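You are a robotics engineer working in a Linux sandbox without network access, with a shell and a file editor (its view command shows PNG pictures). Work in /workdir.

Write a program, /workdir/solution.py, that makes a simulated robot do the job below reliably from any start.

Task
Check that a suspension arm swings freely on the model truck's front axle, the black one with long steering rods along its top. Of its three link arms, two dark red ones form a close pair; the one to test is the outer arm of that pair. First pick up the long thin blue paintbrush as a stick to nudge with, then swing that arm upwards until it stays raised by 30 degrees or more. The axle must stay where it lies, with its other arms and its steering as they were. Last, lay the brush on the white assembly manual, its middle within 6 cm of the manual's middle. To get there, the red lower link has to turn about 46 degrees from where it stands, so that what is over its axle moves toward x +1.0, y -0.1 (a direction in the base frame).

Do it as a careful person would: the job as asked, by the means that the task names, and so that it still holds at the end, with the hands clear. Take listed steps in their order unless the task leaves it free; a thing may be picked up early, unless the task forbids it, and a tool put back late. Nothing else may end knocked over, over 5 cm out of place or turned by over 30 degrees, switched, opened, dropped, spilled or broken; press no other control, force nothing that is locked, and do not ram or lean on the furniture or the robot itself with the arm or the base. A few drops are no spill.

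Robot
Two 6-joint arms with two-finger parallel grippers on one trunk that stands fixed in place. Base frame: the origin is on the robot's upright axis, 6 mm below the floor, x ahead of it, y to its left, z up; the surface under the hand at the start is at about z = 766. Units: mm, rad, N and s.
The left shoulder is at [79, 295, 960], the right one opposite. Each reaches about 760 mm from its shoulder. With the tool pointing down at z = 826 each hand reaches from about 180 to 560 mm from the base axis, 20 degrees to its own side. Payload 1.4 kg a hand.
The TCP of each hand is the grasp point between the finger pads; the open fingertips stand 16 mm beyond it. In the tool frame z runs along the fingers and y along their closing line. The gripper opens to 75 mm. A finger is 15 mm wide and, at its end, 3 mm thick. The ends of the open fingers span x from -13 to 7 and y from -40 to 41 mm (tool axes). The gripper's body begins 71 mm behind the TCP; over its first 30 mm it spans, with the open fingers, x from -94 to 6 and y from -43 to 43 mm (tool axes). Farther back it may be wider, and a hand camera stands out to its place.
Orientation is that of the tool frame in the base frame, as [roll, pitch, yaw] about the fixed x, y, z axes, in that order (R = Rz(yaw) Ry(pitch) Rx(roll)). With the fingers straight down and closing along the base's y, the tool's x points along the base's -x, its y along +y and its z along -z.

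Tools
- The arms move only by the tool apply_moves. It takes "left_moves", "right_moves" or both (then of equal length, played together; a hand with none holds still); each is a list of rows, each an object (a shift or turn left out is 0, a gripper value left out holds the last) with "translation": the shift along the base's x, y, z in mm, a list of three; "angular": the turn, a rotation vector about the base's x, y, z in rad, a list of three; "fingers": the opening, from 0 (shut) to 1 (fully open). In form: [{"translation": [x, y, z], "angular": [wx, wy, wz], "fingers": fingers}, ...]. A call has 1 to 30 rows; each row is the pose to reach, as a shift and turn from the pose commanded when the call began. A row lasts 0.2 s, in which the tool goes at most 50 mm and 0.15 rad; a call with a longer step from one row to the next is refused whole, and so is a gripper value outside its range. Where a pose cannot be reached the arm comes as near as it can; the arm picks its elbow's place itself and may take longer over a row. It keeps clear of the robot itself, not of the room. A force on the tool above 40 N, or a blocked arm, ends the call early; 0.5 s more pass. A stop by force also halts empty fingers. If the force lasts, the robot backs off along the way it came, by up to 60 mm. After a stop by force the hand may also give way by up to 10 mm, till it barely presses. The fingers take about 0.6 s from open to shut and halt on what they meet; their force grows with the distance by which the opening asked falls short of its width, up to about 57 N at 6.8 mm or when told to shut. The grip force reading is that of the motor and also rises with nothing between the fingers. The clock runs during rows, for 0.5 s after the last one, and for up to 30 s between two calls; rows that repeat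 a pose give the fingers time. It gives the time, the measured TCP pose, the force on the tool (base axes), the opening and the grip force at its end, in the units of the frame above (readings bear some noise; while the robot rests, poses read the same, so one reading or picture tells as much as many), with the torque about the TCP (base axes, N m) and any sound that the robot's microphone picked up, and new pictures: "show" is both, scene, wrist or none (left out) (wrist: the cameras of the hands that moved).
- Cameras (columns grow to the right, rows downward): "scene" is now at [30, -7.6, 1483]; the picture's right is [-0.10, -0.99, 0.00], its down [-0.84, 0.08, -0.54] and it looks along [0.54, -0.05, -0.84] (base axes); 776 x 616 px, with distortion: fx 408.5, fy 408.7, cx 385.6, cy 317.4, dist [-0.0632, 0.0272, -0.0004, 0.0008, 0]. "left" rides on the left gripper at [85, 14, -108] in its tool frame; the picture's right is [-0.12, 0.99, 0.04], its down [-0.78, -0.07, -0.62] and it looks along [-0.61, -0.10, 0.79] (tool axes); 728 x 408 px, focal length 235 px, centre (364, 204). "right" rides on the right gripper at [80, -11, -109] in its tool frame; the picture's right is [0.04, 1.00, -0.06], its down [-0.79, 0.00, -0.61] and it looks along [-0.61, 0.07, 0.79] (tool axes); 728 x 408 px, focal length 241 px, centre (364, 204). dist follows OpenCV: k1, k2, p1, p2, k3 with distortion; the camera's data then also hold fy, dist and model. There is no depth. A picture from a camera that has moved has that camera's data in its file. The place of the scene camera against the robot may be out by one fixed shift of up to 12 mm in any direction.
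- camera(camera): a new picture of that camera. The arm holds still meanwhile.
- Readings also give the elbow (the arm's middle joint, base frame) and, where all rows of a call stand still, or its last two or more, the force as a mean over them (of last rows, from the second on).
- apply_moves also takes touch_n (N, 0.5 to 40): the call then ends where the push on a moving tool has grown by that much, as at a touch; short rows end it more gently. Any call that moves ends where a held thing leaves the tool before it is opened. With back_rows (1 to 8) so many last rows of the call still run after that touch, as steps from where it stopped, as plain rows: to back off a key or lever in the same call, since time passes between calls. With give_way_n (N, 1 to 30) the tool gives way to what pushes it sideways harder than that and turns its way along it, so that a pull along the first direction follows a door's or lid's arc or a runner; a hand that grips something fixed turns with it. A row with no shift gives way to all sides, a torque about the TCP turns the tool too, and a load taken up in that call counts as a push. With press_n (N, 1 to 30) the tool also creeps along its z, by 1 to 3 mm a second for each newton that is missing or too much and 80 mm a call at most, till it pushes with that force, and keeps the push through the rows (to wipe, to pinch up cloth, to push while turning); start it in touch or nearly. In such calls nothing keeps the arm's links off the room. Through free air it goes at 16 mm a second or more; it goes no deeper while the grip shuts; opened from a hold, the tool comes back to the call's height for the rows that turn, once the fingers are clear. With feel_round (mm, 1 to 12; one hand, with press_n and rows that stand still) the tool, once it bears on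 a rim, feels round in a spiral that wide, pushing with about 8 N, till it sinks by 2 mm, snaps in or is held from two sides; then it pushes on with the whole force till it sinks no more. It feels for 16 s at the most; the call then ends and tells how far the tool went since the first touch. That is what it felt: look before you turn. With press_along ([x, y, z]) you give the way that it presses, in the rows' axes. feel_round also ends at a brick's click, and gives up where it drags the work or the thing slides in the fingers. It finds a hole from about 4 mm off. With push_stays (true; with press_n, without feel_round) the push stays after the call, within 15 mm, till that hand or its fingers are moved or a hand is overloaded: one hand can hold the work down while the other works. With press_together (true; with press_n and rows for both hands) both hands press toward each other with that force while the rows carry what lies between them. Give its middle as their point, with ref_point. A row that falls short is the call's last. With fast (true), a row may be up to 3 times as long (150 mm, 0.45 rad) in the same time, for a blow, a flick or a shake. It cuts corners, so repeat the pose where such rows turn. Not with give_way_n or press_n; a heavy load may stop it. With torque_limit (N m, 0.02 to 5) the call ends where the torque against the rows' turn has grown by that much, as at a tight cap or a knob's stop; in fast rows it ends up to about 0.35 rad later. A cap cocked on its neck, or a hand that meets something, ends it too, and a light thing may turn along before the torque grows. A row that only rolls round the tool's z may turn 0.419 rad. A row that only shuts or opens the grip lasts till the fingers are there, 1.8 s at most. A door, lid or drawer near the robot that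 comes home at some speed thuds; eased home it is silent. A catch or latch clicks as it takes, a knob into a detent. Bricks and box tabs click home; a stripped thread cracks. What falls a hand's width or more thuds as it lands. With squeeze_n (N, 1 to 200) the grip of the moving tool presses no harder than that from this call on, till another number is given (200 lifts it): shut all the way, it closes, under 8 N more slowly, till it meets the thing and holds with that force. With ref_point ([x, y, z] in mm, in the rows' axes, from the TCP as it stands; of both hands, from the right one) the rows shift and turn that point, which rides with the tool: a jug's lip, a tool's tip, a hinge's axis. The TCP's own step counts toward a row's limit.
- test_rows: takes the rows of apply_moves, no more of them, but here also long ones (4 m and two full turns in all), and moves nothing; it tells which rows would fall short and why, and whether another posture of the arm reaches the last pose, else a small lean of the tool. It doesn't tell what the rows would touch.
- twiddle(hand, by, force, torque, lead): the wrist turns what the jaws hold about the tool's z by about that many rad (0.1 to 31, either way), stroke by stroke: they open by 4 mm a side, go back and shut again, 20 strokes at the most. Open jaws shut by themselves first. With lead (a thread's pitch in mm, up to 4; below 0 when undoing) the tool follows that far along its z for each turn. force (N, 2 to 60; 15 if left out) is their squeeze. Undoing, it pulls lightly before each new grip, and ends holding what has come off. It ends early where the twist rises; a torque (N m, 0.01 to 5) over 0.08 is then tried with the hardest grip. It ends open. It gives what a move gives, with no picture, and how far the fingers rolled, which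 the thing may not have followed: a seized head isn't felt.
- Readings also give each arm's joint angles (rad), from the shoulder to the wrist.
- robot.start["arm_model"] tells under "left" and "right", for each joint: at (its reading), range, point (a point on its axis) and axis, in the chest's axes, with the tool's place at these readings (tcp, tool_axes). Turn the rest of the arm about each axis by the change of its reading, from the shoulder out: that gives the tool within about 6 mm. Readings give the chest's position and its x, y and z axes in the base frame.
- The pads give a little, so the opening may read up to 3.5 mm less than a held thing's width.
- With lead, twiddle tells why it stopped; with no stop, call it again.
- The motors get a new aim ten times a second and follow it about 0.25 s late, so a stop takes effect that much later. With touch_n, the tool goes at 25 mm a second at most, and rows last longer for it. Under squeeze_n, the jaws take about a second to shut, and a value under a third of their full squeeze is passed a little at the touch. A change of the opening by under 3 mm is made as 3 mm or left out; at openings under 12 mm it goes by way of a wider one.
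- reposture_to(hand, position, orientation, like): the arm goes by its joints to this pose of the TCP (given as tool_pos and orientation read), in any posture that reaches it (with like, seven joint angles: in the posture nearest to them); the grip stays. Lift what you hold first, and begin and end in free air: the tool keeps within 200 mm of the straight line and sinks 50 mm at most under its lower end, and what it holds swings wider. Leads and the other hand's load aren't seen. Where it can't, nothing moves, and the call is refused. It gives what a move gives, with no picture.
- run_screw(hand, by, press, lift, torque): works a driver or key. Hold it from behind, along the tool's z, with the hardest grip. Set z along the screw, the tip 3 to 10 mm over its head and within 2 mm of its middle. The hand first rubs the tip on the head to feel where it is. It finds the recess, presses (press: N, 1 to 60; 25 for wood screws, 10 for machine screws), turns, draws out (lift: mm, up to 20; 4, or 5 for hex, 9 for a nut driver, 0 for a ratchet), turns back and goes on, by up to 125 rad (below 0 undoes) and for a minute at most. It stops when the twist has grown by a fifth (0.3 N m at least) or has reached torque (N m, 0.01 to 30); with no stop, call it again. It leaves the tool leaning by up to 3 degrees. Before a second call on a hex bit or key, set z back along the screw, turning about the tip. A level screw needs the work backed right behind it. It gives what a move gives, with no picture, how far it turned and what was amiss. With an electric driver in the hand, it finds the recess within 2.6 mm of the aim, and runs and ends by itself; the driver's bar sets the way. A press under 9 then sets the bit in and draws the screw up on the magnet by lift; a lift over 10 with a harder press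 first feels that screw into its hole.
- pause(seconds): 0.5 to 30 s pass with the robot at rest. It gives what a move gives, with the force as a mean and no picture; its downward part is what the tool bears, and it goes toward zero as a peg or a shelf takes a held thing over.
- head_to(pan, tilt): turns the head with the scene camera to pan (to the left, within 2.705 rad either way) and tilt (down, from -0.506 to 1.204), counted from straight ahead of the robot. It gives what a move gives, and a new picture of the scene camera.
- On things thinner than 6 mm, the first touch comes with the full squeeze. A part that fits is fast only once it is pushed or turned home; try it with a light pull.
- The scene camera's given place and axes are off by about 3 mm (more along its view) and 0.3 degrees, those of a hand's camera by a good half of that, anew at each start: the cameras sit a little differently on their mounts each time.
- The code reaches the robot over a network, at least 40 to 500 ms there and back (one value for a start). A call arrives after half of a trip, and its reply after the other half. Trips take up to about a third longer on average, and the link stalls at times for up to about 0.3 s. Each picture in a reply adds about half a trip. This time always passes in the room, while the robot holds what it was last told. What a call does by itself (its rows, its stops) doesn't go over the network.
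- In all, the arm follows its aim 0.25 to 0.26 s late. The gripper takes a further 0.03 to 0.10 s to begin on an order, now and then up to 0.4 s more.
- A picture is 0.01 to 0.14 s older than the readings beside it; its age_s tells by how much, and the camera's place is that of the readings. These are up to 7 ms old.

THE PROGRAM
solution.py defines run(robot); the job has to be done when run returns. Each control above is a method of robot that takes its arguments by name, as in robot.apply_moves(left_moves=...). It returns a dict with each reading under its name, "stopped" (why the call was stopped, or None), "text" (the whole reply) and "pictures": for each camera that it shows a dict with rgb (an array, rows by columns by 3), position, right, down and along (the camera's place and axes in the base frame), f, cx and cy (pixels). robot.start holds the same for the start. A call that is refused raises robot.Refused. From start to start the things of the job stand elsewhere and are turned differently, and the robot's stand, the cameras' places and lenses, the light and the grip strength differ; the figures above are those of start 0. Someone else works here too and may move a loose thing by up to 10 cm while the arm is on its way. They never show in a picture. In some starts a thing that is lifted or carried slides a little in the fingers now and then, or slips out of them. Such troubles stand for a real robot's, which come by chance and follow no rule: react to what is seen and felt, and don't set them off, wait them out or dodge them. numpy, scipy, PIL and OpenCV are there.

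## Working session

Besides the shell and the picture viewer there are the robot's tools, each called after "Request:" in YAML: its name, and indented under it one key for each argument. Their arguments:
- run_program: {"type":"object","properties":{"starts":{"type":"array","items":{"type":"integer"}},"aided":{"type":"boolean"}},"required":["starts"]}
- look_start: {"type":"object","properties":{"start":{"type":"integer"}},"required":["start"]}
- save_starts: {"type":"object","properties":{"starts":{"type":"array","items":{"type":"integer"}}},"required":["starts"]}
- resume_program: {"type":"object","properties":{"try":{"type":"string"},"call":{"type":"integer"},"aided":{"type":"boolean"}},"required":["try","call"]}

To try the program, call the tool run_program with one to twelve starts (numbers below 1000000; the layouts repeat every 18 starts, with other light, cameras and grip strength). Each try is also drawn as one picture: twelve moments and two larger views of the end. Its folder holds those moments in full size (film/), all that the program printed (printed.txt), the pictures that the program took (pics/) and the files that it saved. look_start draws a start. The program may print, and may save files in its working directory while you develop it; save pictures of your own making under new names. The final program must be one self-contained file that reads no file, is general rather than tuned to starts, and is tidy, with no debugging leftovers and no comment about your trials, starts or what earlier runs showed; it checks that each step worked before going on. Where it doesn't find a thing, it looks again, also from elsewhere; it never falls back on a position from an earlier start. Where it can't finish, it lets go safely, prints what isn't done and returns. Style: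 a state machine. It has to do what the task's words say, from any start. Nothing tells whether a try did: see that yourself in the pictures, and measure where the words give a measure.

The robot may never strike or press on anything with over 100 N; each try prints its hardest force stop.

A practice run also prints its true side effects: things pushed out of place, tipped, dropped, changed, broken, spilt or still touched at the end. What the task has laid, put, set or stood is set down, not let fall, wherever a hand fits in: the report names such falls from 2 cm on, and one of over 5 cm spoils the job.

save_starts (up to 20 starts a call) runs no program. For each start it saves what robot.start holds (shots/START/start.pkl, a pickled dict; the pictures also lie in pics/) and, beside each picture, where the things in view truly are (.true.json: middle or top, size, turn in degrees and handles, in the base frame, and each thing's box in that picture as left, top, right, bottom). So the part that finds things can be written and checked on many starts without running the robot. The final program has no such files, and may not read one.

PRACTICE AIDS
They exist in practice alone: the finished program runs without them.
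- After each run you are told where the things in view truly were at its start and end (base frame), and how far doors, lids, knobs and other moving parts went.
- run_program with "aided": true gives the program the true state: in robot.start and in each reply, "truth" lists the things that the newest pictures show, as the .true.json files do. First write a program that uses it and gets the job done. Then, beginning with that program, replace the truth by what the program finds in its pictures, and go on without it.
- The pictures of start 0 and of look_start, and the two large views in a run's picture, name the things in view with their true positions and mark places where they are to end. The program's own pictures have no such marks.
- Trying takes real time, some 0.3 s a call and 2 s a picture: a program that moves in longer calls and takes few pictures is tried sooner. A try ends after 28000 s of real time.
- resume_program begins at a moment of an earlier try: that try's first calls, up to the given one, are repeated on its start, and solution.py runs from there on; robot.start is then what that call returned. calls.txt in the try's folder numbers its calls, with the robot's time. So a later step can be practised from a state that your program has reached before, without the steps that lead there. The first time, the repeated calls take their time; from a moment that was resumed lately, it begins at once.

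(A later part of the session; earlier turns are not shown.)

```bash
cd /workdir && cat src/a_base.py src/e_arm.py src/z_debug.py
```

```text
"""Raise the outer red link of the front axle with the paintbrush, then lay the brush on the manual.

The left hand takes the brush near its point, slides the point under the link and lifts it, guided by the
hand's camera. It lays the brush down between the arms, and the right hand takes it on to the manual.
A brush that lies badly for the hand that needs it is first laid down better. `Job` is the state machine.
Lengths are in mm.
"""

import copy
import functools
import itertools
from dataclasses import dataclass, replace

import cv2
import numpy as np
from scipy import ndimage
from scipy.optimize import least_squares
from scipy.spatial.transform import Rotation

UP = np.array([0.0, 0.0, 1.0])
STAND_FRONT, STAND_TOP = 150.0, 860.0          # the box that the robot's arms stand on
STAND_MARGIN = 21.0                            # the robot keeps its hands this far from it


class StepFailed(Exception):
    """A step did not do what it should have."""


# --------------------------------------------------------------------------- geometry

def turn(vector):
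    return Rotation.from_rotvec(vector).as_matrix()


def turn_vector(matrix):
    return Rotation.from_matrix(matrix).as_rotvec()


def unit(vector):
    return np.asarray(vector, float) / np.linalg.norm(vector)


def heading(degrees):
    return np.array([np.cos(np.radians(degrees)), np.sin(np.radians(degrees)), 0.0])


def slanting(degrees):
    """The tool's x, turned toward its z."""
    return heading(degrees)[[0, 2, 1]]


def azimuth(vector):
    return float(np.degrees(np.arctan2(vector[1], vector[0])))


def at_height(point, z):
    return np.array([point[0], point[1], z], float)


def flat_distance(a, b):
    return float(np.hypot(a[0] - b[0], a[1] - b[1]))


def tool_axes(direction, lean=0.0, bank=0.0):
    """Fingers down and the tool's x toward `direction`; they lean toward x and bank toward y (degrees)."""
    x = heading(direction)
    y = np.cross(-UP, x)
    return turn(-x * np.radians(bank)) @ turn(y * np.radians(lean)) @ np.column_stack([x, y, -UP])


class Camera:
    """A picture with the place and the lens of the camera that took it."""

    def __init__(self, picture):
        self.rgb = np.asarray(picture["rgb"], np.float32)
        self.position = np.array(picture["position"], float)
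        self.axes = np.column_stack([picture["right"], picture["down"], picture["along"]]).astype(float)
        self.focal = np.array([picture["f"], picture.get("fy", picture["f"])], float)
        self.centre = np.array([picture["cx"], picture["cy"]], float) - 0.5
        self.dist = np.array(picture.get("dist", np.zeros(5)), float)

    def in_frame(self, origin, axes):
        """The same picture, with the camera's place told in another frame."""
        other = copy.copy(self)
        other.position = axes.T @ (self.position - origin)
        other.axes = axes.T @ self.axes
        return other

    def project(self, points):
        local = (np.asarray(points, float) - self.position) @ self.axes
        depth = np.maximum(local[..., 2], 1e-3)
        x, y = np.clip(local[..., 0] / depth, -9, 9), np.clip(local[..., 1] / depth, -9, 9)
        k1, k2, p1, p2, k3 = self.dist
        r2 = np.minimum(x * x + y * y, 3.0)
        radial = 1 + r2 * (k1 + r2 * (k2 + r2 * k3))
        bent = np.stack([x * radial + 2 * p1 * x * y + p2 * (r2 + 2 * x * x),
                         y * radial + 2 * p2 * x * y + p1 * (r2 + 2 * y * y)], axis=-1)
        return bent * self.focal + self.centre

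    def ray(self, pixel):
        bent = (np.asarray(pixel, float) - self.centre) / self.focal
        x, y = cv2.undistortPoints(bent.reshape(1, 1, 2), np.eye(3), self.dist).ravel()
        return self.axes @ unit([x, y, 1.0])

    def on_level(self, pixel, z):
        ray = self.ray(pixel)
        return self.position + ray * (z - self.position[2]) / min(ray[2], -1e-3)

    def sees(self, points, margin=0.0):
        pixels = self.project(points)
        size = np.array(self.rgb.shape[1::-1]) - 1
        return np.all((pixels >= margin) & (pixels <= size - margin), axis=-1)

    def sample(self, points, image=None):
        """The picture's values at a two-dimensional grid of points in space."""
        pixels = self.project(points).astype(np.float32)
        return cv2.remap(self.rgb if image is None else image, pixels[..., 0], pixels[..., 1],
                         cv2.INTER_LINEAR, borderMode=cv2.BORDER_REPLICATE)


def grid(origin, first, first_steps, second, second_steps):
    """Points of a plane: rows run along `first`, columns along `second`."""
    return (np.asarray(origin, float) + np.multiply.outer(first_steps, first)[:, None]
            + np.multiply.outer(second_steps, second)[None])


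def level_grid(x_range, y_range, z, step):
    return grid((0, 0, z), heading(0), np.arange(*x_range, step), heading(90), np.arange(*y_range, step))


def ridges(image, size):
    """What stands out above its surroundings and is narrower than `size` pixels."""
    return cv2.morphologyEx(image, cv2.MORPH_TOPHAT, np.ones((size, size), np.uint8))


def blobs(mask, least):
    """The rows and columns of each connected patch of at least `least` pixels."""
    count, labels, stats, _ = cv2.connectedComponentsWithStats(mask.astype(np.uint8))
    for label in range(1, count):
        left, top, width, height, area = stats[label]
        if area >= least:
            rows, columns = np.nonzero(labels[top:top + height, left:left + width] == label)
            yield rows + top, columns + left


def main_axis(points, weights=None):
    """The middle, the direction, the length and the breadth of a cloud of points."""
    middle = np.average(points, axis=0, weights=weights)
    spread, axes = np.linalg.eigh(np.cov(points.T, aweights=weights))
    along = (points - middle) @ axes[:, -1]
    middle = middle + axes[:, -1] * (along.max() + along.min()) / 2
    return middle, axes[:, -1], float(np.ptp(along)), float(np.sqrt(12 * max(spread[-2], 0.0)))


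def longest_run(flags, gap):
    """First and last index of the longest stretch of true flags, bridging `gap` false ones."""
    index = np.flatnonzero(flags)
    if not len(index):
        return None
    run = max(np.split(index, np.flatnonzero(np.diff(index) > gap + 1) + 1), key=len)
    return run[0], run[-1]


# --------------------------------------------------------------------------- the arms

FULL_OPENING, PICK_OPENING, NARROW_OPENING = 75.0, 36.0, 18.0
FINGERTIP = np.array([[7.0, 0.0, 16.0], [-13.0, 0.0, 16.0]])       # its corners in the tool frame
TABLE_GUESS = 764.0                                                # until the hand has touched the table
FRICTION_LAG = np.array([0.004, 0.013, 0.0, 0.010, 0.005, 0.004, 0.006])   # rad that a joint trails its aim


def in_steps(poses, length, angle):
    """The way from the first pose through the others, in steps of at most this length and angle."""
    result = []
    for (position, axes), (goal, goal_axes) in zip(poses, poses[1:]):
        shift, spin = np.asarray(goal, float) - position, turn_vector(goal_axes @ axes.T)
        count = int(np.ceil(max(np.linalg.norm(shift) / length, np.linalg.norm(spin) / angle, 1.0)))
        result += [(position + shift * part, turn(spin * part) @ axes) for part in np.arange(1, count + 1) / count]
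    return result


class Arm:
    """One arm. It aims each joint ahead by the lag that friction causes, and learns that lag as it moves."""

    def __init__(self, rig, name):
        self.rig, self.name = rig, name
        start = rig.reading
        model = start["arm_model"][name]
        chest = np.array(start["chest position"], float)
        self.home = np.array(model["at"], float)
        self.limits = np.array(model["range"], float)
        self.points = np.array(model["point"], float) + chest
        self.hinges = np.array(model["axis"], float)
        self.home_pose = np.array(model["tcp"], float) + chest, np.array(model["tool_axes"], float).T
        self.base = self.points[0]
        self.mount = Camera(start["pictures"][name]).in_frame(*self.pose)
        self.table_z = TABLE_GUESS
        self.forget_aim()

    def forget_aim(self):
        self.aim = self.pose
        self.lead = np.zeros(7)
        self.lag_up, self.lag_down = FRICTION_LAG.copy(), -FRICTION_LAG

    def read(self, what):
        return self.rig.reading[f"{self.name}_{what}"]

    @property
    def position(self):
        return np.array(self.read("tool_pos"), float)

    @property
    def axes(self):
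        return Rotation.from_euler("xyz", self.read("orientation")).as_matrix()

    @property
    def pose(self):
        return self.position, self.axes

    @property
    def holding(self):
        """Whether the fingers stand as far apart as the brush is thick."""
        return 1.2 < self.read("grip_width") < 13

    def forward(self, joints):
        """The tool's position and axes at these joint angles, and their Jacobian."""
        rotation, shift, hinges, points = np.eye(3), np.zeros(3), [], []
        steps = turn(self.hinges * (joints - self.home)[:, None])
        for hinge, point, step in zip(self.hinges, self.points, steps):
            hinges.append(rotation @ hinge)
            points.append(rotation @ point + shift)
            shift = shift + rotation @ (point - step @ point)
            rotation = rotation @ step
        position = rotation @ self.home_pose[0] + shift
        jacobian = np.hstack([np.cross(hinges, position - points), 200 * np.array(hinges)]).T
        return position, rotation @ self.home_pose[1], jacobian

    def inverse(self, position, axes, joints=None):
        """The joint angles that come nearest to a pose, and by how much they miss it."""
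        if joints is None:
            bearing = np.radians(azimuth(position - self.base)) * np.sign(self.hinges[0, 2])
            joints = np.r_[bearing, self.home[1:6], 0.0]
        for _ in range(40):
            at, at_axes, jacobian = self.forward(joints)
            error = np.r_[position - at, 200 * turn_vector(axes @ at_axes.T)]
            if np.linalg.norm(error) < 0.03:
                break
            step = np.linalg.solve(jacobian.T @ jacobian + 50 * np.eye(7), jacobian.T @ error)
            joints = np.clip(joints + step * min(1.0, 0.5 / np.abs(step).max()), *self.limits.T)
        return joints, float(np.linalg.norm(error))

    def room(self, position, axes):
        """The least room (rad) that a joint has at a pose; below 0 out of reach."""
        joints, miss = self.inverse(position, axes)
        free = np.minimum(joints - self.limits[:, 0], self.limits[:, 1] - joints)
        free[3] = min(free[3], (joints[3] - 0.45) / 2)         # the elbow is not to straighten
        return -1.0 if miss > 1.0 else np.delete(free, 2).min()

    def corners(self, position, axes, opening):
        """The corners of the fingers (four), of the gripper's body (two) and of the camera at a pose."""
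        outline = (0, opening / 2, 2), (0, opening / 2 + 20, -54), (-90, 38, -62)
        local = [(x, side * y, z) for x, y, z in outline for side in (1, -1)] + [self.mount.position + (15, 0, -15)]
        return position + np.array(local) @ axes.T

    def stand_gap(self, position, axes, opening):
        """How much nearer to the stand the hand may come than it is at a pose."""
        x, _, z = self.corners(position, axes, opening).T
        return x[z < STAND_TOP + STAND_MARGIN].min(initial=np.inf) - STAND_FRONT - STAND_MARGIN

    def off_stand(self, position, axes, gap=0.0, most=15.0):
        """The pose, moved out a little if it leaves less than this gap to the stand."""
        lack = gap - self.stand_gap(position, axes, self.read("grip_width"))
        return position + np.clip(lack, 0, most) * heading(0), axes

    def plan(self, waypoints, speed):
        """The joints' aims that lead through the waypoints, and which way each joint turns last."""
        joints, _ = self.inverse(*self.pose, np.array(self.read("joint angles"), float))
        resting, lead, way, aims = joints, self.lead, np.zeros(7), []
        for pose in in_steps([self.pose, *waypoints], 0.2 * speed, 0.115):
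            joints, miss = self.inverse(*pose, joints)
            if miss > 25:
                raise StepFailed(f"the way leads out of the {self.name} arm's reach")
            moving = np.abs(joints - resting) > 0.0015
            way = np.where(moving, np.sign(joints - resting), way)
            resting = np.where(moving, joints, resting)
            lead = np.where(way > 0, self.lag_up, np.where(way < 0, self.lag_down, lead))
            aims.append(np.clip(resting + lead, *self.limits.T))
        return aims, way

    def rows(self, poses):
        """The poses as steps from the present aim."""
        return [{"translation": (position - self.aim[0]).tolist(),
                 "angular": turn_vector(axes @ self.aim[1].T).tolist()} for position, axes in poses]

    def send(self, rows, **options):
        reply = self.rig.call("apply_moves", **{f"{self.name}_moves": rows}, **options)
        if reply["stopped"] or "out of reach" in reply["text"]:
            self.forget_aim()
            raise StepFailed(f"the {self.name} arm was stopped: {reply['stopped'] or 'out of reach'}")

    def move(self, *waypoints, speed=180.0, touching=False):
        """Go through the waypoints (position, axes). `touching` says that something may hold the tool back."""
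        aims, way = self.plan(waypoints, speed)
        poses = [self.off_stand(*self.forward(joints)[:2]) for joints in aims + aims[-1:]]
        poses = in_steps([self.aim, *poses], 48.0, 0.145)
        for first in range(0, len(poses), 30):
            part = poses[first:first + 30]
            self.send(self.rows(part))
            self.aim = part[-1]
        self.lead = np.clip(self.inverse(*self.aim, aims[-1])[0] - self.inverse(*self.pose, aims[-1])[0], -0.03, 0.03)
        if touching:
            self.lead = np.clip(self.lead, self.lag_down, self.lag_up)
        elif np.linalg.norm(self.position - waypoints[-1][0]) > 25:
            raise StepFailed(f"the {self.name} arm does not get where it should")
        else:
            self.lag_up = np.where(way > 0, 0.3 * self.lag_up + 0.7 * self.lead, self.lag_up)
            self.lag_down = np.where(way < 0, 0.3 * self.lag_down + 0.7 * self.lead, self.lag_down)

    def rise(self, by, **options):
        """Move up, and a little away from the stand where the hand is close to it."""
        self.move(self.off_stand(self.position + by * UP, self.axes, 8.0, max(by, 0) / 3), **options)

    def grip(self, opening, squeeze=200.0):
        """Move only the fingers, and wait for them."""
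        self.send([{"fingers": opening / FULL_OPENING}] * 4, squeeze_n=squeeze)

    def joint_way(self, start, goal):
        """Poses from one pose to another as the joints turn evenly, so that none runs into its limit."""
        first, last = self.inverse(*start)[0], self.inverse(*goal)[0]
        count = int(np.abs(last - first).max() / 0.33) + 2
        return [self.forward(joints)[:2] for joints in np.linspace(first, last, count)]

    def travel(self, pose):
        """Go to a pose at a height that clears the stand and the things on the table."""
        clear = max(self.table_z + 130, STAND_TOP + 40)
        high = [(at_height(at, max(at[2], clear)), axes) for at, axes in (self.pose, pose)]
        self.move(*self.joint_way(*high), pose)

    def touch_down(self, position, axes):
        """Lower the hand past a pose till the fingertips bear on what is below, and tell its height."""
        for depth in range(12, 61, 12):
            self.move((position - depth * UP, axes), speed=40, touching=True)
            if self.position[2] > position[2] - depth + 7:
                return self.position[2] + (FINGERTIP @ self.axes[2]).min()
        raise StepFailed("the fingers do not meet the table")

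    def look(self):
        return Camera(self.rig.call("camera", camera=self.name)["pictures"][self.name])


class Rig:
    """The robot with its latest readings."""

    def __init__(self, robot):
        self.robot = robot
        self.reading = robot.start
        self.left, self.right = Arm(self, "left"), Arm(self, "right")

    def call(self, control, **arguments):
        try:
            reply = getattr(self.robot, control)(**arguments)
        except self.robot.Refused as refusal:
            raise StepFailed(f"{control} was refused: {refusal}") from refusal
        if "left_tool_pos" in reply:
            self.reading = reply
        return reply

    def look(self, pan=0.0, tilt=1.0):
        return Camera(self.call("head_to", pan=pan, tilt=tilt)["pictures"]["scene"])


# ---- development hooks
import pickle as _pk
np.set_printoptions(precision=1,suppress=True,linewidth=200)
_LOG=[]; TRUTH={}; _OUT=open('out.txt','w')
def print(*a): _OUT.write(' '.join(str(x) for x in a)+'\n'); _OUT.flush()
def _note(control,args,rep):
    _LOG.append((control,args,rep))
    for t in rep.get('truth') or []: TRUTH[t['name']]=t
_call=Rig.call; _init=Rig.__init__; _move=Arm.move
def _c(s,control,**a):
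    r=_call(s,control,**a); _note(control,a,r)
    if r.get('pictures'): print('   #%d pic'%(len(_LOG)-1),*r['pictures'])
    return r
def _i(s,robot): _note('start',{},robot.start); _init(s,robot)
def _tr():
    B=TRUTH.get('grease brush'); L=TRUTH.get('red lower link')
    return '' if not B else 'B %s yaw %s z %s L %s %s %s'%(B['centre'],B['yaw'],B['foot_top_z'],L['now'],L['pivot'],L['axis'][0])
def _m(s,*w,**k):
    try: _move(s,*w,**k)
    finally: print('   #%d'%(len(_LOG)-1),s.name[0],'t',s.rig.reading['t'],'at',s.position,'err',s.position-w[-1][0],np.degrees(turn_vector(s.axes@w[-1][1].T)),'F',s.read('contact_force'),'w',s.read('grip_width'),s.read('grip_force'),_tr())
Rig.call=_c; Rig.__init__=_i; Arm.move=_m
_run=run
def run(robot):
    try: _run(robot)
    finally: _pk.dump(_LOG,open('log.pkl','wb'))
def _truetip():
    B=TRUTH.get('grease brush'); K=TRUTH.get('red lower link')
    if not B: return ''
    true=Axle(np.array(K['pivot'])-HINGE,turn(-UP*np.arcsin(K['axis'][0])))
    sl=np.arcsin((B['foot_top_z'][1]-B['foot_top_z'][0]-3)/225)
    return 'TRUE tip %s slope %.0f raised %.1f'%(true.local(B['centre']-112.5*(heading(B['yaw'])*np.cos(sl)+UP*np.sin(sl))),np.degrees(sl),K['now']+.8)
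def _wrap(name):
    f=getattr(Nudge,name)
    def g(s,*a,**k):
        try: return f(s,*a,**k)
        finally: print(name,'tip',s.point,'slope %.0f raised %.1f out %.1f'%(s.slope,s.raised,s.stick_out),_truetip())
    setattr(Nudge,name,g)
if 'Nudge' in globals(): _wrap('observe'); _wrap('survey')

def _state(name):
    f=getattr(Job,name)
    @functools.wraps(f)
    def g(s,*a,**k):
        G=s.grasp
        print('STATE',name,*([G.arm.name,'d%.0f'%G.distance,G.faces_point,'lean %.0f'%G.lean,G.bank,'op%d'%G.opening,'stick' if s.places is None else '','brush',s.brush.middle,'%.0f'%azimuth(s.brush.along)] if name=='pick_up' else []))
        return f(s,*a,**k)
    setattr(Job,name,g)
for _n in 'look_round pick_up raise_link put_down check_link recover give_up'.split(): _state(_n)
```

```bash
cd /workdir && cat src/b_brush.py src/c_axle.py src/d_manual.py
```

```text
# --------------------------------------------------------------------------- seeing the brush

BRUSH_LENGTH = 225.0
HANDLE_LENGTH = 162.0          # the blue part, from its point to the ferrule
BRUSH_RADIUS = 4.7


@dataclass
class Brush:
    """A lying brush: the point of its handle and the way from there to the bristles."""
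    point: np.ndarray
    along: np.ndarray

    @classmethod
    def centred(cls, middle, pointing):
        """The brush with its middle at a place and its point toward a direction (degrees)."""
        return cls(at_height(middle, 0) + heading(pointing) * BRUSH_LENGTH / 2, -heading(pointing))

    def at(self, distance):
        return self.point + self.along * distance

    @property
    def middle(self):
        return self.at(BRUSH_LENGTH / 2)


def blueness(rgb):
    return np.maximum(rgb[..., 2] - 0.8 * rgb[..., 0] - 0.4 * rgb[..., 1], 0.0)


def brownness(rgb):
    return rgb[..., 0] - 1.05 * rgb[..., 2]


def trace_brush(camera, middle, along, expected):
    """Follow a blue streak to its ends. Gives the brush and a score, or None if the streak is no brush."""
    steps, across = np.arange(-230.0, 230.0), np.arange(-14.0, 14.1, 0.5)
    core = np.abs(across) < 7
    for _ in range(2):
        side = np.cross(UP, along)
        points = grid(middle, along, steps, side, across)
        rgb = camera.sample(points)
        in_view = camera.sees(points[:, len(across) // 2])
        blue, brown = [(np.maximum(v - np.percentile(v, 30, axis=1, keepdims=True), 0) * in_view[:, None])[:, core]
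                       for v in (blueness(rgb), brownness(rgb))]
        peak = blue.max(axis=1)
        level = np.sort(peak)[-30]
        run = longest_run(peak > max(0.3 * level, 5.0), gap=12)
        if run is None or not 45 < run[1] - run[0] < 1.3 * HANDLE_LENGTH:
            return None
        body = slice(run[0], run[1] + 1)
        weight = np.maximum(blue[body] - 0.15 * level, 0) + 1e-6
        mass = weight.sum(axis=1)
        slope, offset = np.polyfit(steps[body], weight @ across[core] / mass, 1, w=np.sqrt(mass))
        middle, along = middle + side * offset, unit(along + side * slope)

    tuft = ndimage.uniform_filter1d(brown.max(axis=1), 15)
    before = tuft[(steps < steps[run[0]] - 30) & (steps > steps[run[0]] - 75)].max(initial=0)
    after = tuft[(steps > steps[run[1]] + 30) & (steps < steps[run[1]] + 75)].max(initial=0)
    first, second = [half.mean() for half in np.array_split(mass, 2)]
    vote = (min(after, level) - min(before, level)) / level + 2 * (second - first) / (second + first)
    ends = middle + np.outer(steps[list(run)], along)
    tufted = max(before, after) > 0.4 * level
    if expected is not None:
        if flat_distance(ends.mean(axis=0), expected.middle) > 170 or abs(along @ expected.along) < 0.6:
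            return None
        vote += 1.1 * np.sign(along @ expected.along)
    elif not tufted:
        if ends[:, 0].min() > STAND_FRONT + 100:
            return None
        vote -= 0.25 * np.sign(along[0])       # the stand may hide the bristles
    sign = 1 if vote > 0 else -1

    # The robot's own parts hide things from the picture's lower edge up, so the upper end is the one to trust.
    point, ferrule = run[::sign]
    starts = {point: steps[point], ferrule: steps[ferrule] - sign * HANDLE_LENGTH}
    upper, lower = np.array(run)[np.argsort(camera.project(ends)[:, 1])]
    if tufted and expected is None:
        start = starts[ferrule]
    elif in_view[max(upper - 3, 0):upper + 4].all():
        start = starts[upper]
    elif expected is not None:
        start = np.clip((expected.point - middle) @ along, *sorted(starts.values()))
    else:
        start = starts[lower]
    colour = level + max(before, after)
    if colour < 18:
        return None
    return Brush(middle + along * start, along * sign), colour * min(run[1] - run[0], HANDLE_LENGTH)


def find_brush(camera, z, x_range, y_range, expected=None):
    """The brush as it lies with its axis at height z inside the given ranges, or None."""
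    points = level_grid(x_range, y_range, z, 1.5)
    blue = ridges(cv2.GaussianBlur(blueness(camera.sample(points)), (0, 0), 0.8), 13) * camera.sees(points)
    best, best_score = None, 0.0
    for threshold in (9, 20):
        for blob in blobs(blue > threshold, 50):
            middle, along, length, breadth = main_axis(points[blob], blue[blob])
            if 45 < length < 1.3 * HANDLE_LENGTH and breadth < 14:
                traced = trace_brush(camera, middle, along, expected)
                if traced and traced[1] > best_score:
                    best, best_score = traced
    return best


GRIP_POINT = np.array([-9.0, 0.0, 10.5])       # where the pads hold a brush taken off the table (tool frame)


def held_point(camera, slant):
    """The pixel of the handle's point, which should leave the fingers toward x, slanting toward z.

    The camera is told in the tool frame. None if no thin blue end sticks out there.
    """
    along = slanting(slant)
    steps, across = np.arange(22.0, 125.0, 0.25), np.arange(-14.0, 14.1, 0.25)
    points = grid(GRIP_POINT, along, steps, np.array([0.0, 1.0, 0.0]), across)
    rgb = cv2.GaussianBlur(camera.sample(points), (0, 0), 2.0)
    blue = np.log((rgb[..., 2] + 25) / (rgb[..., 0] + 25))
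    blue = (blue - np.maximum(np.median(blue, axis=1, keepdims=True), np.median(blue))) * camera.sees(points)
    level = np.median(blue[:100].max(axis=1))
    shown = blue.max(axis=1) > max(0.25 * level, 0.1)
    run = longest_run(shown, gap=48)
    if level < 0.15 or run is None or steps[run[0]] > 40 or steps[run[1]] < 38:
        return None
    body = slice(run[0], run[1] + 1)
    end = blue[body][shown[body]][-40:]
    if np.median((end > 0.5 * end.max(axis=1, keepdims=True)).sum(axis=1)) * 0.25 > 6.0:
        return None
    weight = np.maximum(blue[body] - 0.2 * level, 0) + 1e-6
    mass = weight.sum(axis=1)
    line = np.polyfit(steps[body], weight @ across / mass, 1, w=np.sqrt(mass))
    return camera.project(GRIP_POINT + along * steps[run[1]] + [0.0, np.polyval(line, steps[run[1]]), 0.0])


# --------------------------------------------------------------------------- seeing the axle
# The axle's frame: origin on the table under the tested link's hinge, x from the link's free end
# toward the axle tube, y along the hinge away from the other links, z up.

HINGE = np.array([0.0, 0.0, 7.0])
LINK_RANGE = -4.0, 54.0                                             # degrees, from the table to its stop
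OUTER_RED = np.array([[-15.5, 0.8, 7.4], [-59.5, 2.9, 8.5]])        # the red part of the tested link, lying down
INNER_RED = np.array([[-17.0, -27.9, 25.1], [-51.5, -22.1, 16.8]])
BLACK_LINK = np.array([[-14.0, -73.0, 9.5], [-68.0, -49.3, 19.0]])
AXLE_TUBE = np.array([[16.5, 50.0, 17.0], [16.5, -129.0, 17.0]])
STEERING_RODS = np.array([[23.0, 40.0, 46.0], [23.0, -119.0, 46.0]])
BRASS_COVER = np.array([24.0, -40.0, 29.0])


@dataclass
class Axle:
    """Where the axle's frame lies, and by how many degrees the tested link is raised."""
    origin: np.ndarray
    axes: np.ndarray
    raised: float = 0.0

    def world(self, points):
        return self.origin + np.asarray(points, float) @ self.axes.T

    def local(self, points):
        return (np.asarray(points, float) - self.origin) @ self.axes


def swung(points, degrees):
    """Points of the tested link once it is raised by that much."""
    return HINGE + (np.asarray(points, float) - HINGE) @ turn([0, np.radians(degrees), 0]).T


def redness(rgb):
    red, green, blue = np.moveaxis(rgb, -1, 0)
    return np.maximum(red - 1.25 * green - 0.5 * np.abs(green - blue), 0.0)


def match_axle(camera, covers, yaws, raised):
    """Of the axles with their brass cover at these places and so turned, the one that fits the picture best."""
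    smooth = cv2.GaussianBlur(camera.rgb, (0, 0), 0.7)
    grey = smooth.mean(axis=2)
    layers = np.dstack([grey, np.minimum(3 * redness(smooth) / (grey + 15), 1.0)])
    rods = [(swung(OUTER_RED, raised), 8), (INNER_RED, 8), (BLACK_LINK, 8), (STEERING_RODS, 11), (AXLE_TUBE, 14)]
    lines = []
    for rod, clear in rods:
        side = unit(np.cross(rod[1] - rod[0], UP)) * clear
        lines += [np.linspace(*rod, 8) + offset for offset in (0, side, -side)]
    best, best_score = None, -np.inf
    for yaw in yaws:
        axes = turn(UP * np.radians(yaw))
        points = covers[:, None] + (np.concatenate(lines) - BRASS_COVER) @ axes.T
        shape = (len(covers), len(rods), 3, 8)
        grey, red = np.moveaxis(camera.sample(points, layers).reshape(*shape, 2), -1, 0)
        in_view = camera.sees(points).reshape(shape)[:, :, 0]
        contrast = (grey[:, :, 1:] - grey[:, :, :1]) / (grey[:, :, 1:] + grey[:, :, :1] + 30)
        dark = (contrast.mean(axis=2) + contrast.min(axis=2)) / 2
        tint = red[:, :2, 0] - red[:, :2, 1:].max(axis=2)
        score = (dark * in_view).mean(axis=2).sum(axis=1) + 0.5 * (tint * in_view[:, :2]).mean(axis=2).sum(axis=1)
        if score.max() > best_score:
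            best_score = float(score.max())
            best = Axle(covers[score.argmax()] - axes @ BRASS_COVER, axes, raised)
    return best, best_score


def around(point, reach, step):
    """A level square of points about a point."""
    steps = np.arange(-reach, reach + 0.1, step)
    return grid(point, heading(0), steps, heading(90), steps).reshape(-1, 3)


def search_axle(camera, guess, reach):
    """The best match within `reach` of a guess, and its score."""
    for span, step, yaws in ((reach, 3.0, np.arange(-12, 13, 3)), (3.0, 1.0, np.arange(-3, 4))):
        guess, score = match_axle(camera, around(guess.world(BRASS_COVER), span, step),
                                  azimuth(guess.axes[:, 0]) + yaws, guess.raised)
    return guess, score


def find_axle(camera, table_z, x_range, y_range, raised=0.0):
    """The axle with steering rods and red links, among all things with a brass cover; None if there is none."""
    points = level_grid(x_range, y_range, table_z + BRASS_COVER[2], 2.0)
    red, green, blue = np.moveaxis(cv2.GaussianBlur(camera.sample(points), (0, 0), 1.0), -1, 0)
    brass = (np.minimum(red, green) > 1.25 * blue + 10) & (green > 0.62 * red) & (red > 0.95 * green)
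    best, best_score = None, 1.0
    for blob in blobs(brass, 12):
        if len(blob[0]) < 500:
            rough, _ = match_axle(camera, around(points[blob].mean(axis=0), 9, 3), np.arange(0, 360, 3), raised)
            axle, score = search_axle(camera, rough, 3.0)
            if score > best_score:
                best, best_score = axle, score
    return best


def align_reds(camera, guess, reach, swing):
    """The guess shifted across the view (mm) and with its link swung (degrees), so that both red links lie on red."""
    red = redness(cv2.GaussianBlur(camera.rgb, (0, 0), 1.2))
    red = cv2.GaussianBlur(red / (red + 8), (0, 0), 1.5)
    steps = np.arange(-reach, reach + 0.1)
    shifts = grid(np.zeros(3), camera.axes[:, 0], steps, camera.axes[:, 1], steps).reshape(-1, 3)
    best, best_score = guess, -np.inf
    for raised in np.unique(np.clip(guess.raised + np.arange(-swing, swing + 1, 2), *LINK_RANGE)):
        rods = np.vstack([np.linspace(*swung(OUTER_RED, raised), 20), np.linspace(*INNER_RED, 16)])
        points = shifts[:, None] + guess.world(rods)
        score = (camera.sample(points, red) * camera.sees(points)).sum(axis=1)
        score -= 0.1 * np.linalg.norm(shifts, axis=1) + 0.01 * abs(raised - guess.raised)
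        if score.max() > best_score:
            best, best_score = Axle(guess.origin + shifts[score.argmax()], guess.axes, raised), score.max()
    return best


def distance_to(pixels, first, last):
    """How far pixels are from the line between two others."""
    part = np.clip((pixels - first) @ (last - first) / np.sum((last - first) ** 2), 0, 1)
    return np.linalg.norm(pixels - first - part[..., None] * (last - first), axis=-1)


def red_ends(camera, rod, other):
    """The pixels at the two ends of the red link that is near `rod` rather than `other`, and which are true ends."""
    first, last = camera.project(rod)
    scale = np.linalg.norm(camera.project(rod.mean(axis=0) + camera.axes[:, 0]) - camera.project(rod.mean(axis=0)))
    length = np.linalg.norm(last - first)
    if not (0.4 < scale < 5 and 12 < length < 300):
        return None
    along = (last - first) / length
    side = np.array([-along[1], along[0]])
    steps, across = np.arange(-16 * scale, length + 16 * scale, 0.5), np.arange(-10 * scale, 10 * scale, 0.5)
    pixels = grid(first, along, steps, side, across).astype(np.float32)
    rgb = cv2.remap(camera.rgb, pixels[..., 0], pixels[..., 1], cv2.INTER_LINEAR)
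    red = redness(cv2.GaussianBlur(rgb, (0, 0), 1.2))
    red *= distance_to(pixels, first, last) < distance_to(pixels, *camera.project(other))
    level = np.percentile(red.max(axis=1), 75)
    patches = list(blobs(red > max(0.3 * level, 1.5), 60)) if level > 2.5 else []
    if not patches:
        return None
    rows, columns = max(patches, key=lambda patch: red[patch].sum())
    line = np.polyfit(steps[rows], across[columns], 1, w=np.sqrt(red[rows, columns]))
    on_rod = np.abs(across - np.polyval(line, steps)[:, None]) < 2.5 * scale
    profile = (red * on_rod).sum(axis=1)
    run = longest_run(profile > 0.5 * np.median(profile[np.unique(rows)]), gap=int(20 * scale))
    if run is None or steps[run[1]] - steps[run[0]] < 0.4 * length:
        return None
    blue = (blueness(rgb) / (rgb[..., 2] + 20) * on_rod).max(axis=1)
    ends, whole = [], []
    for index, outward in zip(run, (-0.25, 0.25)):
        step = steps[index] + outward
        end = first + along * step + side * np.polyval(line, step)
        inside = np.all(end > 3 * scale) and np.all(end < np.array(camera.rgb.shape[1::-1]) - 3 * scale)
        behind_brush = blue[max(index - 6, 0):index + 7].max() > 0.2
        ends.append(end)
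        whole.append(inside and level > 9 and not behind_brush and 2 < index < len(steps) - 3)
    return np.array(ends), np.array(whole)


def fit_axle(camera, guess, shift_doubt, turn_doubt, swing_doubt, need_both=False):
    """Fit the axle to the red links in a close picture. The doubts (mm, degrees) weigh the guess."""
    aligned = align_reds(camera, guess, min(4 * shift_doubt, 16), round(1.5 * swing_doubt))
    rods = aligned.world(swung(OUTER_RED, aligned.raised)), aligned.world(INNER_RED)
    outer = red_ends(camera, *rods)
    inner = red_ends(camera, *rods[::-1]) if camera.sees(rods[1], 10).all() else None
    if outer is None or (need_both and inner is None):
        return None
    pivot = OUTER_RED.mean(axis=0)
    doubts = np.r_[[shift_doubt] * 3, turn_doubt, turn_doubt, 2 * turn_doubt, swing_doubt]

    def changed(change):
        axes = guess.axes @ turn(np.radians(change[3:6]))
        return Axle(guess.world(pivot) + change[:3] - axes @ pivot, axes, guess.raised + change[6])

    def misses(change):
        axle, result = changed(change), []
        for seen, rod in ((outer, swung(OUTER_RED, axle.raised)), (inner, INNER_RED)):
            if seen is not None:
                ends, whole = seen
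                expected = camera.project(axle.world(rod))
                along = unit(expected[1] - expected[0])
                result += [(expected - ends) @ along * whole, (expected - ends) @ [-along[1], along[0]]]
        return np.concatenate(result)

    fit = least_squares(lambda change: np.r_[misses(change) / 0.5, change / doubts], np.zeros(7))
    seen = changed(fit.x)
    return seen if fit.cost < 25 and LINK_RANGE[0] - 3 < seen.raised < LINK_RANGE[1] + 5 else None


def measure_axle(camera, guess):
    """The axle and its link's angle in a close picture of both red links, or None."""
    matches = [search_axle(camera, replace(guess, raised=raised), 45) for raised in (0, 16, 32, 46)]
    for rough, score in sorted(matches, key=lambda match: -match[1]):
        for swing_doubt in (12.0,) if rough.raised else (1.0, 12.0):
            seen = fit_axle(camera, rough, 12.0, 3.0, swing_doubt, need_both=True)
            if score > 1.3 and seen is not None:
                return seen
    return None

# --------------------------------------------------------------------------- seeing the manual

MANUAL_SIZE = np.array([279.0, 216.0])


@dataclass
class Manual:
    """The middle of the manual and the direction (degrees) of its long sides."""
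    middle: np.ndarray
    direction: float


def find_manual(camera, z, x_range, y_range):
    """The white rectangle of the manual's size with print on it, or None."""
    grey = cv2.GaussianBlur(camera.rgb.mean(axis=2), (0, 0), 0.6)
    paper = cv2.morphologyEx(grey, cv2.MORPH_CLOSE, np.ones((5, 5), np.uint8))
    zone = level_grid(x_range, y_range, z, 10.0)
    dark = (paper < 0.55 * np.percentile(camera.sample(zone, paper), 85)).astype(np.float32)
    ink = np.clip((1 - grey / (paper + 1) - 0.03) / 0.04, 0, 1) * (1 - cv2.dilate(dark, np.ones((7, 7), np.uint8)))
    layers = cv2.GaussianBlur(np.dstack([np.log(grey + 20), 2 * ink - 6 * dark]), (0, 0), 0.6)

    step, centre = 3.0, zone.mean(axis=(0, 1))
    radius = flat_distance(centre, zone[0, 0]) + MANUAL_SIZE[0] / 2
    steps = np.arange(-radius, radius, step)
    size = np.round(MANUAL_SIZE / step).astype(int)
    best, best_score = None, 0.7
    for direction in range(0, 180, 2):
        points = grid(centre, heading(direction), steps, heading(direction + 90), steps)
        light, page = np.moveaxis(camera.sample(points, layers), -1, 0)
        score = ndimage.uniform_filter(page, size - 4)
        for axis in (0, 1):
            rise = np.clip(np.gradient(light, axis=axis) / 0.02, -1, 1)
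            rise = ndimage.uniform_filter1d(rise, size[1 - axis] - 4, axis=1 - axis)
            for side in (1, -1):
                edge = ndimage.maximum_filter1d(side * rise, 5, axis=axis)
                score += np.roll(edge, side * (size[axis] // 2), axis=axis) / 4
        if score.max() > best_score:
            best, best_score = Manual(points.reshape(-1, 3)[score.argmax()], direction), score.max()
    return best
```

```bash
cd /workdir && cat dev/sum.py dev/drift.py dev/seg.py; python dev/drift.py 018; python dev/sum.py 018 v | head -120
```

```text
import sys,glob,re
for d in sorted(glob.glob(f'/workdir/runs/{sys.argv[1]}*'),key=lambda d:int(d.split('start')[1])):
    L=open(d+'/out.txt').read().split('\n'); print('==',d[14:])
    for l in L:
        if l.startswith('STATE pick'): print('  ',l[6:])
        elif l.startswith(('observe','survey')):
            if len(sys.argv)>2: print('     ',re.sub(' +',' ',l))
        elif l and not l.startswith(('   #','STATE')): print('  !',l[:170])
import sys,glob,re,numpy as np
for p in sys.argv[1:]:
  for d in sorted(glob.glob(f'/workdir/runs/{p}*'),key=lambda d:int(d.split('start')[1])):
    m=re.findall(r"L ([-0-9.]+) \[([^]]*)\] ([-0-9.]+)",open(d+'/out.txt').read())
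    if not m: continue
    a,b=m[0],m[-1]; f=lambda s:np.array(eval(s))
    print(d[14:],'layout',int(d.split('start')[1])%18,'link',b[0],'drift',f(b[1])-f(a[1]),'%.1f deg'%np.degrees(float(a[2])-float(b[2])))
import sys,re
L=open('/workdir/runs/%s/out.txt'%sys.argv[1]).read().split('\n'); a,b=map(int,sys.argv[2:4]); n=0
for l in L:
    m=re.match(r' +#(\d+)',l)
    if m: n=int(m[1])
    if a<=n<=b and ' pic ' not in l: print(re.sub(r' t [\d.]+','',re.sub(r'\.0\b','',re.sub(' +',' ',l))).replace(',','').replace('[ ','[').replace(' ]',']'))
018_start75 layout 3 link 44.8 drift [-1.  0.  0.] 1.1 deg
018_start76 layout 4 link 45.3 drift [-6. -3.  0.] 6.9 deg
018_start77 layout 5 link 49.0 drift [-2. -1.  0.] 2.3 deg
== 018_start75
   pick_up left d118 False lean 0 0 op36  brush [228.4  35.4 768.7] 83
   pick_up left d76 True lean 20 0.0 op36 stick brush [283.3 140.2 767.9] -97
      survey tip [ 8.8 -60.3 101.2] slope 27 raised 0.2 out 74.0 TRUE tip [ 10.4 -56.1 93.5] slope 28 raised 0.0
      observe tip [-51.8 -18.1 49.9] slope 44 raised 0.2 out 72.7 TRUE tip [-50. -15. 44.5] slope 46 raised 0.0
      observe tip [-54. 1.4 23. ] slope 43 raised 0.2 out 73.0 TRUE tip [-52.6 4.4 19. ] slope 45 raised 0.0
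      observe tip [-52.7 15.7 1.7] slope 25 raised 0.2 out 73.0 TRUE tip [-52. 16.4 1. ] slope 24 raised 0.0
      observe tip [-53.1 5.5 1.6] slope 23 raised 0.2 out 73.0 TRUE tip [-52.1 5.8 1. ] slope 21 raised 0.0
      observe tip [-51.1 0.6 1.6] slope 22 raised 0.1 out 73.0 TRUE tip [-50.1 1.6 1. ] slope 20 raised 0.0
      observe tip [-53.5 -4. 1.9] slope 19 raised 0.1 out 72.8 TRUE tip [-53.2 -3. 1. ] slope 17 raised 0.0
      observe tip [-53.6 -5.3 11.9] slope 16 raised 9.8 out 72.7 TRUE tip [-51.3 -4.7 11. ] slope 14 raised 10.1
      observe tip [-49.5 -3.3 27.1] slope 16 raised 25.2 out 72.5 TRUE tip [-46.3 -3. 26. ] slope 13 raised 26.5
      observe tip [-40. -2. 40.1] slope 16 raised 43.1 out 72.5 TRUE tip [-36.2 -1.2 36.5] slope 14 raised 43.8
      survey tip [ -6.4 -64.8 127. ] slope 3 raised 45.8 out 72.5 TRUE tip [ -5. -64.1 119. ] slope 3 raised 45.6
   pick_up right d118 False lean 0 0 op36  brush [291.8  -3.5 766.9] -77
  ! Done: the arm stays raised by 46 degrees, and the brush lies 14 mm from the manual's middle.
== 018_start76
   pick_up left d118 False lean 0 0 op36  brush [364.2  37.1 768.7] 115
   pick_up left d62 True lean 20 0.0 op36 stick brush [280.5 151.9 765.6] -99
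      survey tip [ -9. -56.1 92.9] slope 22 raised 0.0 out 60.5 TRUE tip [-10.1 -56.1 98. ] slope 15 raised 0.0
      observe tip [-48.9 -23.3 46.6] slope 53 raised 0.0 out 60.0 TRUE tip [-48.3 -27.6 51. ] slope 45 raised 0.0
      observe tip [-56.9 -2.6 20.2] slope 53 raised 0.0 out 60.0 TRUE tip [-56.2 -8.3 26. ] slope 45 raised 0.0
      observe tip [-51.9 16.9 3.3] slope 38 raised 0.0 out 59.8 TRUE tip [-50.9 19.1 2. ] slope 40 raised 0.0
      observe tip [-52.5 9.2 2.6] slope 38 raised 0.0 out 59.8 TRUE tip [-51. 10.6 2. ] slope 38 raised 0.0
      observe tip [-50.8 4. 1.7] slope 36 raised 0.0 out 59.8 TRUE tip [-50.4 5.1 1. ] slope 37 raised 0.0
      observe tip [-51.3 -0.2 2.4] slope 36 raised 0.0 out 59.0 TRUE tip [-49.8 -0.2 1.5] slope 36 raised 0.3
      observe tip [-51.4 0. 1.6] slope 36 raised 0.0 out 59.0 TRUE tip [-49.2 0.5 1. ] slope 36 raised 0.6
      observe tip [-51.2 -1.1 1.5] slope 35 raised 0.1 out 59.0 TRUE tip [-49.4 -1.6 1. ] slope 36 raised 1.2
      observe tip [-48.2 -3.6 16.2] slope 25 raised 13.5 out 58.7 TRUE tip [-47.5 -0.7 14. ] slope 26 raised 16.2
      observe tip [-46.6 -2.2 25.7] slope 16 raised 23.4 out 58.7 TRUE tip [-43.4 -0.7 23. ] slope 18 raised 25.5
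      observe tip [-37.5 -2.4 39. ] slope 16 raised 44.3 out 58.7 TRUE tip [-34.5 -1.8 36.5] slope 17 raised 45.6
      survey tip [-16.4 -65.3 115.3] slope 5 raised 45.9 out 58.7 TRUE tip [-12.9 -64.2 108. ] slope 7 raised 46.1
   pick_up right d118 False lean 0 0 op36  brush [282.9  19.6 765. ] -79
  ! Done: the arm stays raised by 46 degrees, and the brush lies 7 mm from the manual's middle.
== 018_start77
   pick_up left d55 True lean 20 0.0 op36 stick brush [266.2 -85.1 768.7] -127
      survey tip [ 12.8 -55.6 119.1] slope 17 raised 0.2 out 48.5 TRUE tip [ 12.4 -53.4 119.5] slope 15 raised 0.0
      observe tip [-54.7 -23.5 34.4] slope 43 raised 0.2 out 47.0 TRUE tip [-53. -22.9 35. ] slope 41 raised 0.0
      observe tip [-56.2 -0.6 21.3] slope 43 raised 0.1 out 46.7 TRUE tip [-56.1 -0.2 21.5] slope 41 raised 0.0
      observe tip [-51.4 19.2 2.3] slope 32 raised 0.1 out 46.7 TRUE tip [-50.6 20.7 1.5] slope 31 raised 0.0
      observe tip [-51.4 5.3 1.7] slope 32 raised 0.1 out 46.7 TRUE tip [-49.9 5.8 2. ] slope 30 raised 0.0
      observe tip [-50.7 -0.1 1.9] slope 32 raised 0.1 out 46.7 TRUE tip [-49.3 0.5 1.5] slope 30 raised 0.0
      observe tip [-50. -0.8 2.1] slope 31 raised 0.1 out 46.2 TRUE tip [-49.2 -0.7 2. ] slope 30 raised 0.0
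      observe tip [-45.8 -1.9 17.8] slope 20 raised 13.4 out 46.2 TRUE tip [-43.2 1.5 15. ] slope 20 raised 16.5
      observe tip [-41.8 0.8 30.3] slope 16 raised 28.2 out 46.2 TRUE tip [-37.6 3.7 26. ] slope 16 raised 31.7
      observe tip [-32.3 0.7 41.8] slope 16 raised 47.7 out 46.2 TRUE tip [-28.6 3.1 35. ] slope 15 raised 49.6
      survey tip [ -6.6 -58.4 118.4] slope 7 raised 49.2 out 46.2 TRUE tip [ -3.2 -56.8 112. ] slope 7 raised 49.8
   pick_up right d118 False lean 0 0 op36  brush [287.3  -5.4 768.1] -76
  ! Done: the arm stays raised by 50 degrees, and the brush lies 18 mm from the manual's middle.
```

```bash
cd /workdir && grep -n "observe\|survey" runs/018_start76/out.txt | head -3; awk '/survey/{c++} c==1' runs/018_start76/out.txt | grep -v " pic " | sed 's/ \+/ /g; s/,//g' | cut -c1-260 | head -50
```

```text
41:survey tip [ -9.  -56.1  92.9] slope 22 raised 0.0 out 60.5 TRUE tip [-10.1 -56.1  98. ] slope 15 raised 0.0
44:observe tip [-48.9 -23.3  46.6] slope 53 raised 0.0 out 60.0 TRUE tip [-48.3 -27.6  51. ] slope 45 raised 0.0
47:observe tip [-56.9  -2.6  20.2] slope 53 raised 0.0 out 60.0 TRUE tip [-56.2  -8.3  26. ] slope 45 raised 0.0
survey tip [ -9. -56.1 92.9] slope 22 raised 0.0 out 60.5 TRUE tip [-10.1 -56.1 98. ] slope 15 raised 0.0
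 #42 l t 89.8 at [492.9 188.9 859.2] err [1.5 0.6 3.5] [-0.1 -0.4 0.2] F [-0.9 1.6 -0.2] w 4.3 56.6 B [494.0 241.0 889.0] yaw 90.0 z [808.0 971.0] L -0.8 [545.0 184.0 765.0] 0.11
observe tip [-48.9 -23.3 46.6] slope 53 raised 0.0 out 60.0 TRUE tip [-48.3 -27.6 51. ] slope 45 raised 0.0
 #44 l t 92.4 at [490.2 211.1 833.2] err [-1.7 0. -2. ] [-0.1 0.2 -0.1] F [4.5 -3.3 -1.6] w 4.3 57.0 B [492.0 261.0 863.0] yaw 88.0 z [782.0 944.0] L -0.8 [545.0 184.0 765.0] 0.11
observe tip [-56.9 -2.6 20.2] slope 53 raised 0.0 out 60.0 TRUE tip [-56.2 -8.3 26. ] slope 45 raised 0.0
 #47 l t 98.6 at [496.5 240.4 804.1] err [1.4 0.9 4.5] [ 0.7 -0.4 -0.2] F [-3.7 1.1 0.5] w 4.8 11.2 B [498.0 295.0 832.0] yaw 89.0 z [758.0 905.0] L -0.8 [545.0 184.0 765.0] 0.11
observe tip [-51.9 16.9 3.3] slope 38 raised 0.0 out 59.8 TRUE tip [-50.9 19.1 2. ] slope 40 raised 0.0
 #49 l t 101.0 at [494.8 231.5 803. ] err [0.5 1.9 2.2] [ 0.2 0. -0. ] F [-4.3 2.0 0.8] w 4.8 11.4 B [497.0 289.0 829.0] yaw 89.0 z [758.0 899.0] L -0.8 [545.0 184.0 765.0] 0.11
observe tip [-52.5 9.2 2.6] slope 38 raised 0.0 out 59.8 TRUE tip [-51. 10.6 2. ] slope 38 raised 0.0
 #51 l t 103.2 at [495.7 226.5 802. ] err [2.3 2. 1.8] [ 0. -0.4 0. ] F [-0.1 0.7 0.6] w 4.8 10.4 B [497.0 285.0 826.0] yaw 89.0 z [758.0 895.0] L -0.8 [545.0 184.0 765.0] 0.11
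observe tip [-50.8 4. 1.7] slope 36 raised 0.0 out 59.8 TRUE tip [-50.4 5.1 1. ] slope 37 raised 0.0
 #53 l t 105.4 at [493.8 220.8 801.5] err [0.8 1.7 1.3] [ 0.3 -0.1 -0. ] F [-7.5 3.6 0.5] w 4.8 11.2 B [496.0 279.0 826.0] yaw 89.0 z [758.0 894.0] L -0.5 [544.0 184.0 765.0] 0.09
observe tip [-51.3 -0.2 2.4] slope 36 raised 0.0 out 59.0 TRUE tip [-49.8 -0.2 1.5] slope 36 raised 0.3
 #55 l t 107.5 at [492.3 219.1 801.4] err [1.3 2.8 2.5] [ 0.2 0.1 -0.1] F [-4.2 2.1 0.4] w 4.8 11.0 B [494.0 278.0 825.0] yaw 90.0 z [758.0 893.0] L -0.2 [543.0 183.0 765.0] 0.07
observe tip [-51.4 0. 1.6] slope 36 raised 0.0 out 59.0 TRUE tip [-49.2 0.5 1. ] slope 36 raised 0.6
 #57 l t 109.5 at [489.7 215.6 801.4] err [0.9 2.5 1.8] [ 0.4 -0.1 -0. ] F [-2.2 1.9 1.5] w 4.8 11.3 B [490.0 274.0 825.0] yaw 91.0 z [758.0 893.0] L 0.4 [541.0 183.0 765.0] 0.03
observe tip [-51.2 -1.1 1.5] slope 35 raised 0.1 out 59.0 TRUE tip [-49.4 -1.6 1. ] slope 36 raised 1.2
 #60 l t 113.3 at [491.6 220.7 807.6] err [ 1. -0.2 -0.1] [ 0.2 -0.1 -0. ] F [5.8 -2.2 -0.5] w 4.2 56.9 B [489.0 281.0 821.0] yaw 92.0 z [771.0 872.0] L 15.4 [540.0 181.0 765.0] -0.01
observe tip [-48.2 -3.6 16.2] slope 25 raised 13.5 out 58.7 TRUE tip [-47.5 -0.7 14. ] slope 26 raised 16.2
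 #62 l t 115.5 at [493.4 226.1 809. ] err [-2.7 0.1 -4.3] [ 0.2 0.8 -0.1] F [-3.4 0.5 -1.6] w 4.2 56.6 B [490.0 287.0 815.0] yaw 93.0 z [779.0 850.0] L 24.7 [539.0 181.0 765.0] -0.01
observe tip [-46.6 -2.2 25.7] slope 16 raised 23.4 out 58.7 TRUE tip [-43.4 -0.7 23. ] slope 18 raised 25.5
 #64 l t 117.8 at [501.7 224.6 821.8] err [ 0.1 -0.8 2. ] [-0.1 -0.2 0.1] F [-5.0 -0.4 0.3] w 4.2 57.8 B [497.0 286.0 828.0] yaw 94.0 z [793.0 863.0] L 44.8 [539.0 181.0 765.0] -0.01
observe tip [-37.5 -2.4 39. ] slope 16 raised 44.3 out 58.7 TRUE tip [-34.5 -1.8 36.5] slope 17 raised 45.6
 #67 l t 121.9 at [505.5 246.2 823.2] err [0.9 0.8 1.3] [ 0.2 -0.1 0.1] F [-4.1 0.4 -0.1] w 4.2 57.3 B [501.0 307.0 829.0] yaw 94.0 z [794.0 865.0] L 45.3 [539.0 181.0 765.0] -0.01
 #68 l t 123.8 at [496.2 246.3 878. ] err [ 1.5 -0.3 0.1] [-0.3 -0.2 0. ] F [0.0 -0.5 -2.1] w 4.2 56.9 B [492.0 307.0 883.0] yaw 94.0 z [849.0 917.0] L 45.3 [539.0 181.0 765.0] -0.01
 #69 l t 125.7 at [520.3 163.4 885.4] err [-0.1 0.3 1.2] [-0.1 0.1 -0.2] F [5.7 -1.7 -0.1] w 4.2 56.8 B [517.0 228.0 879.0] yaw 95.0 z [865.0 894.0] L 45.3 [539.0 181.0 765.0] -0.01
```

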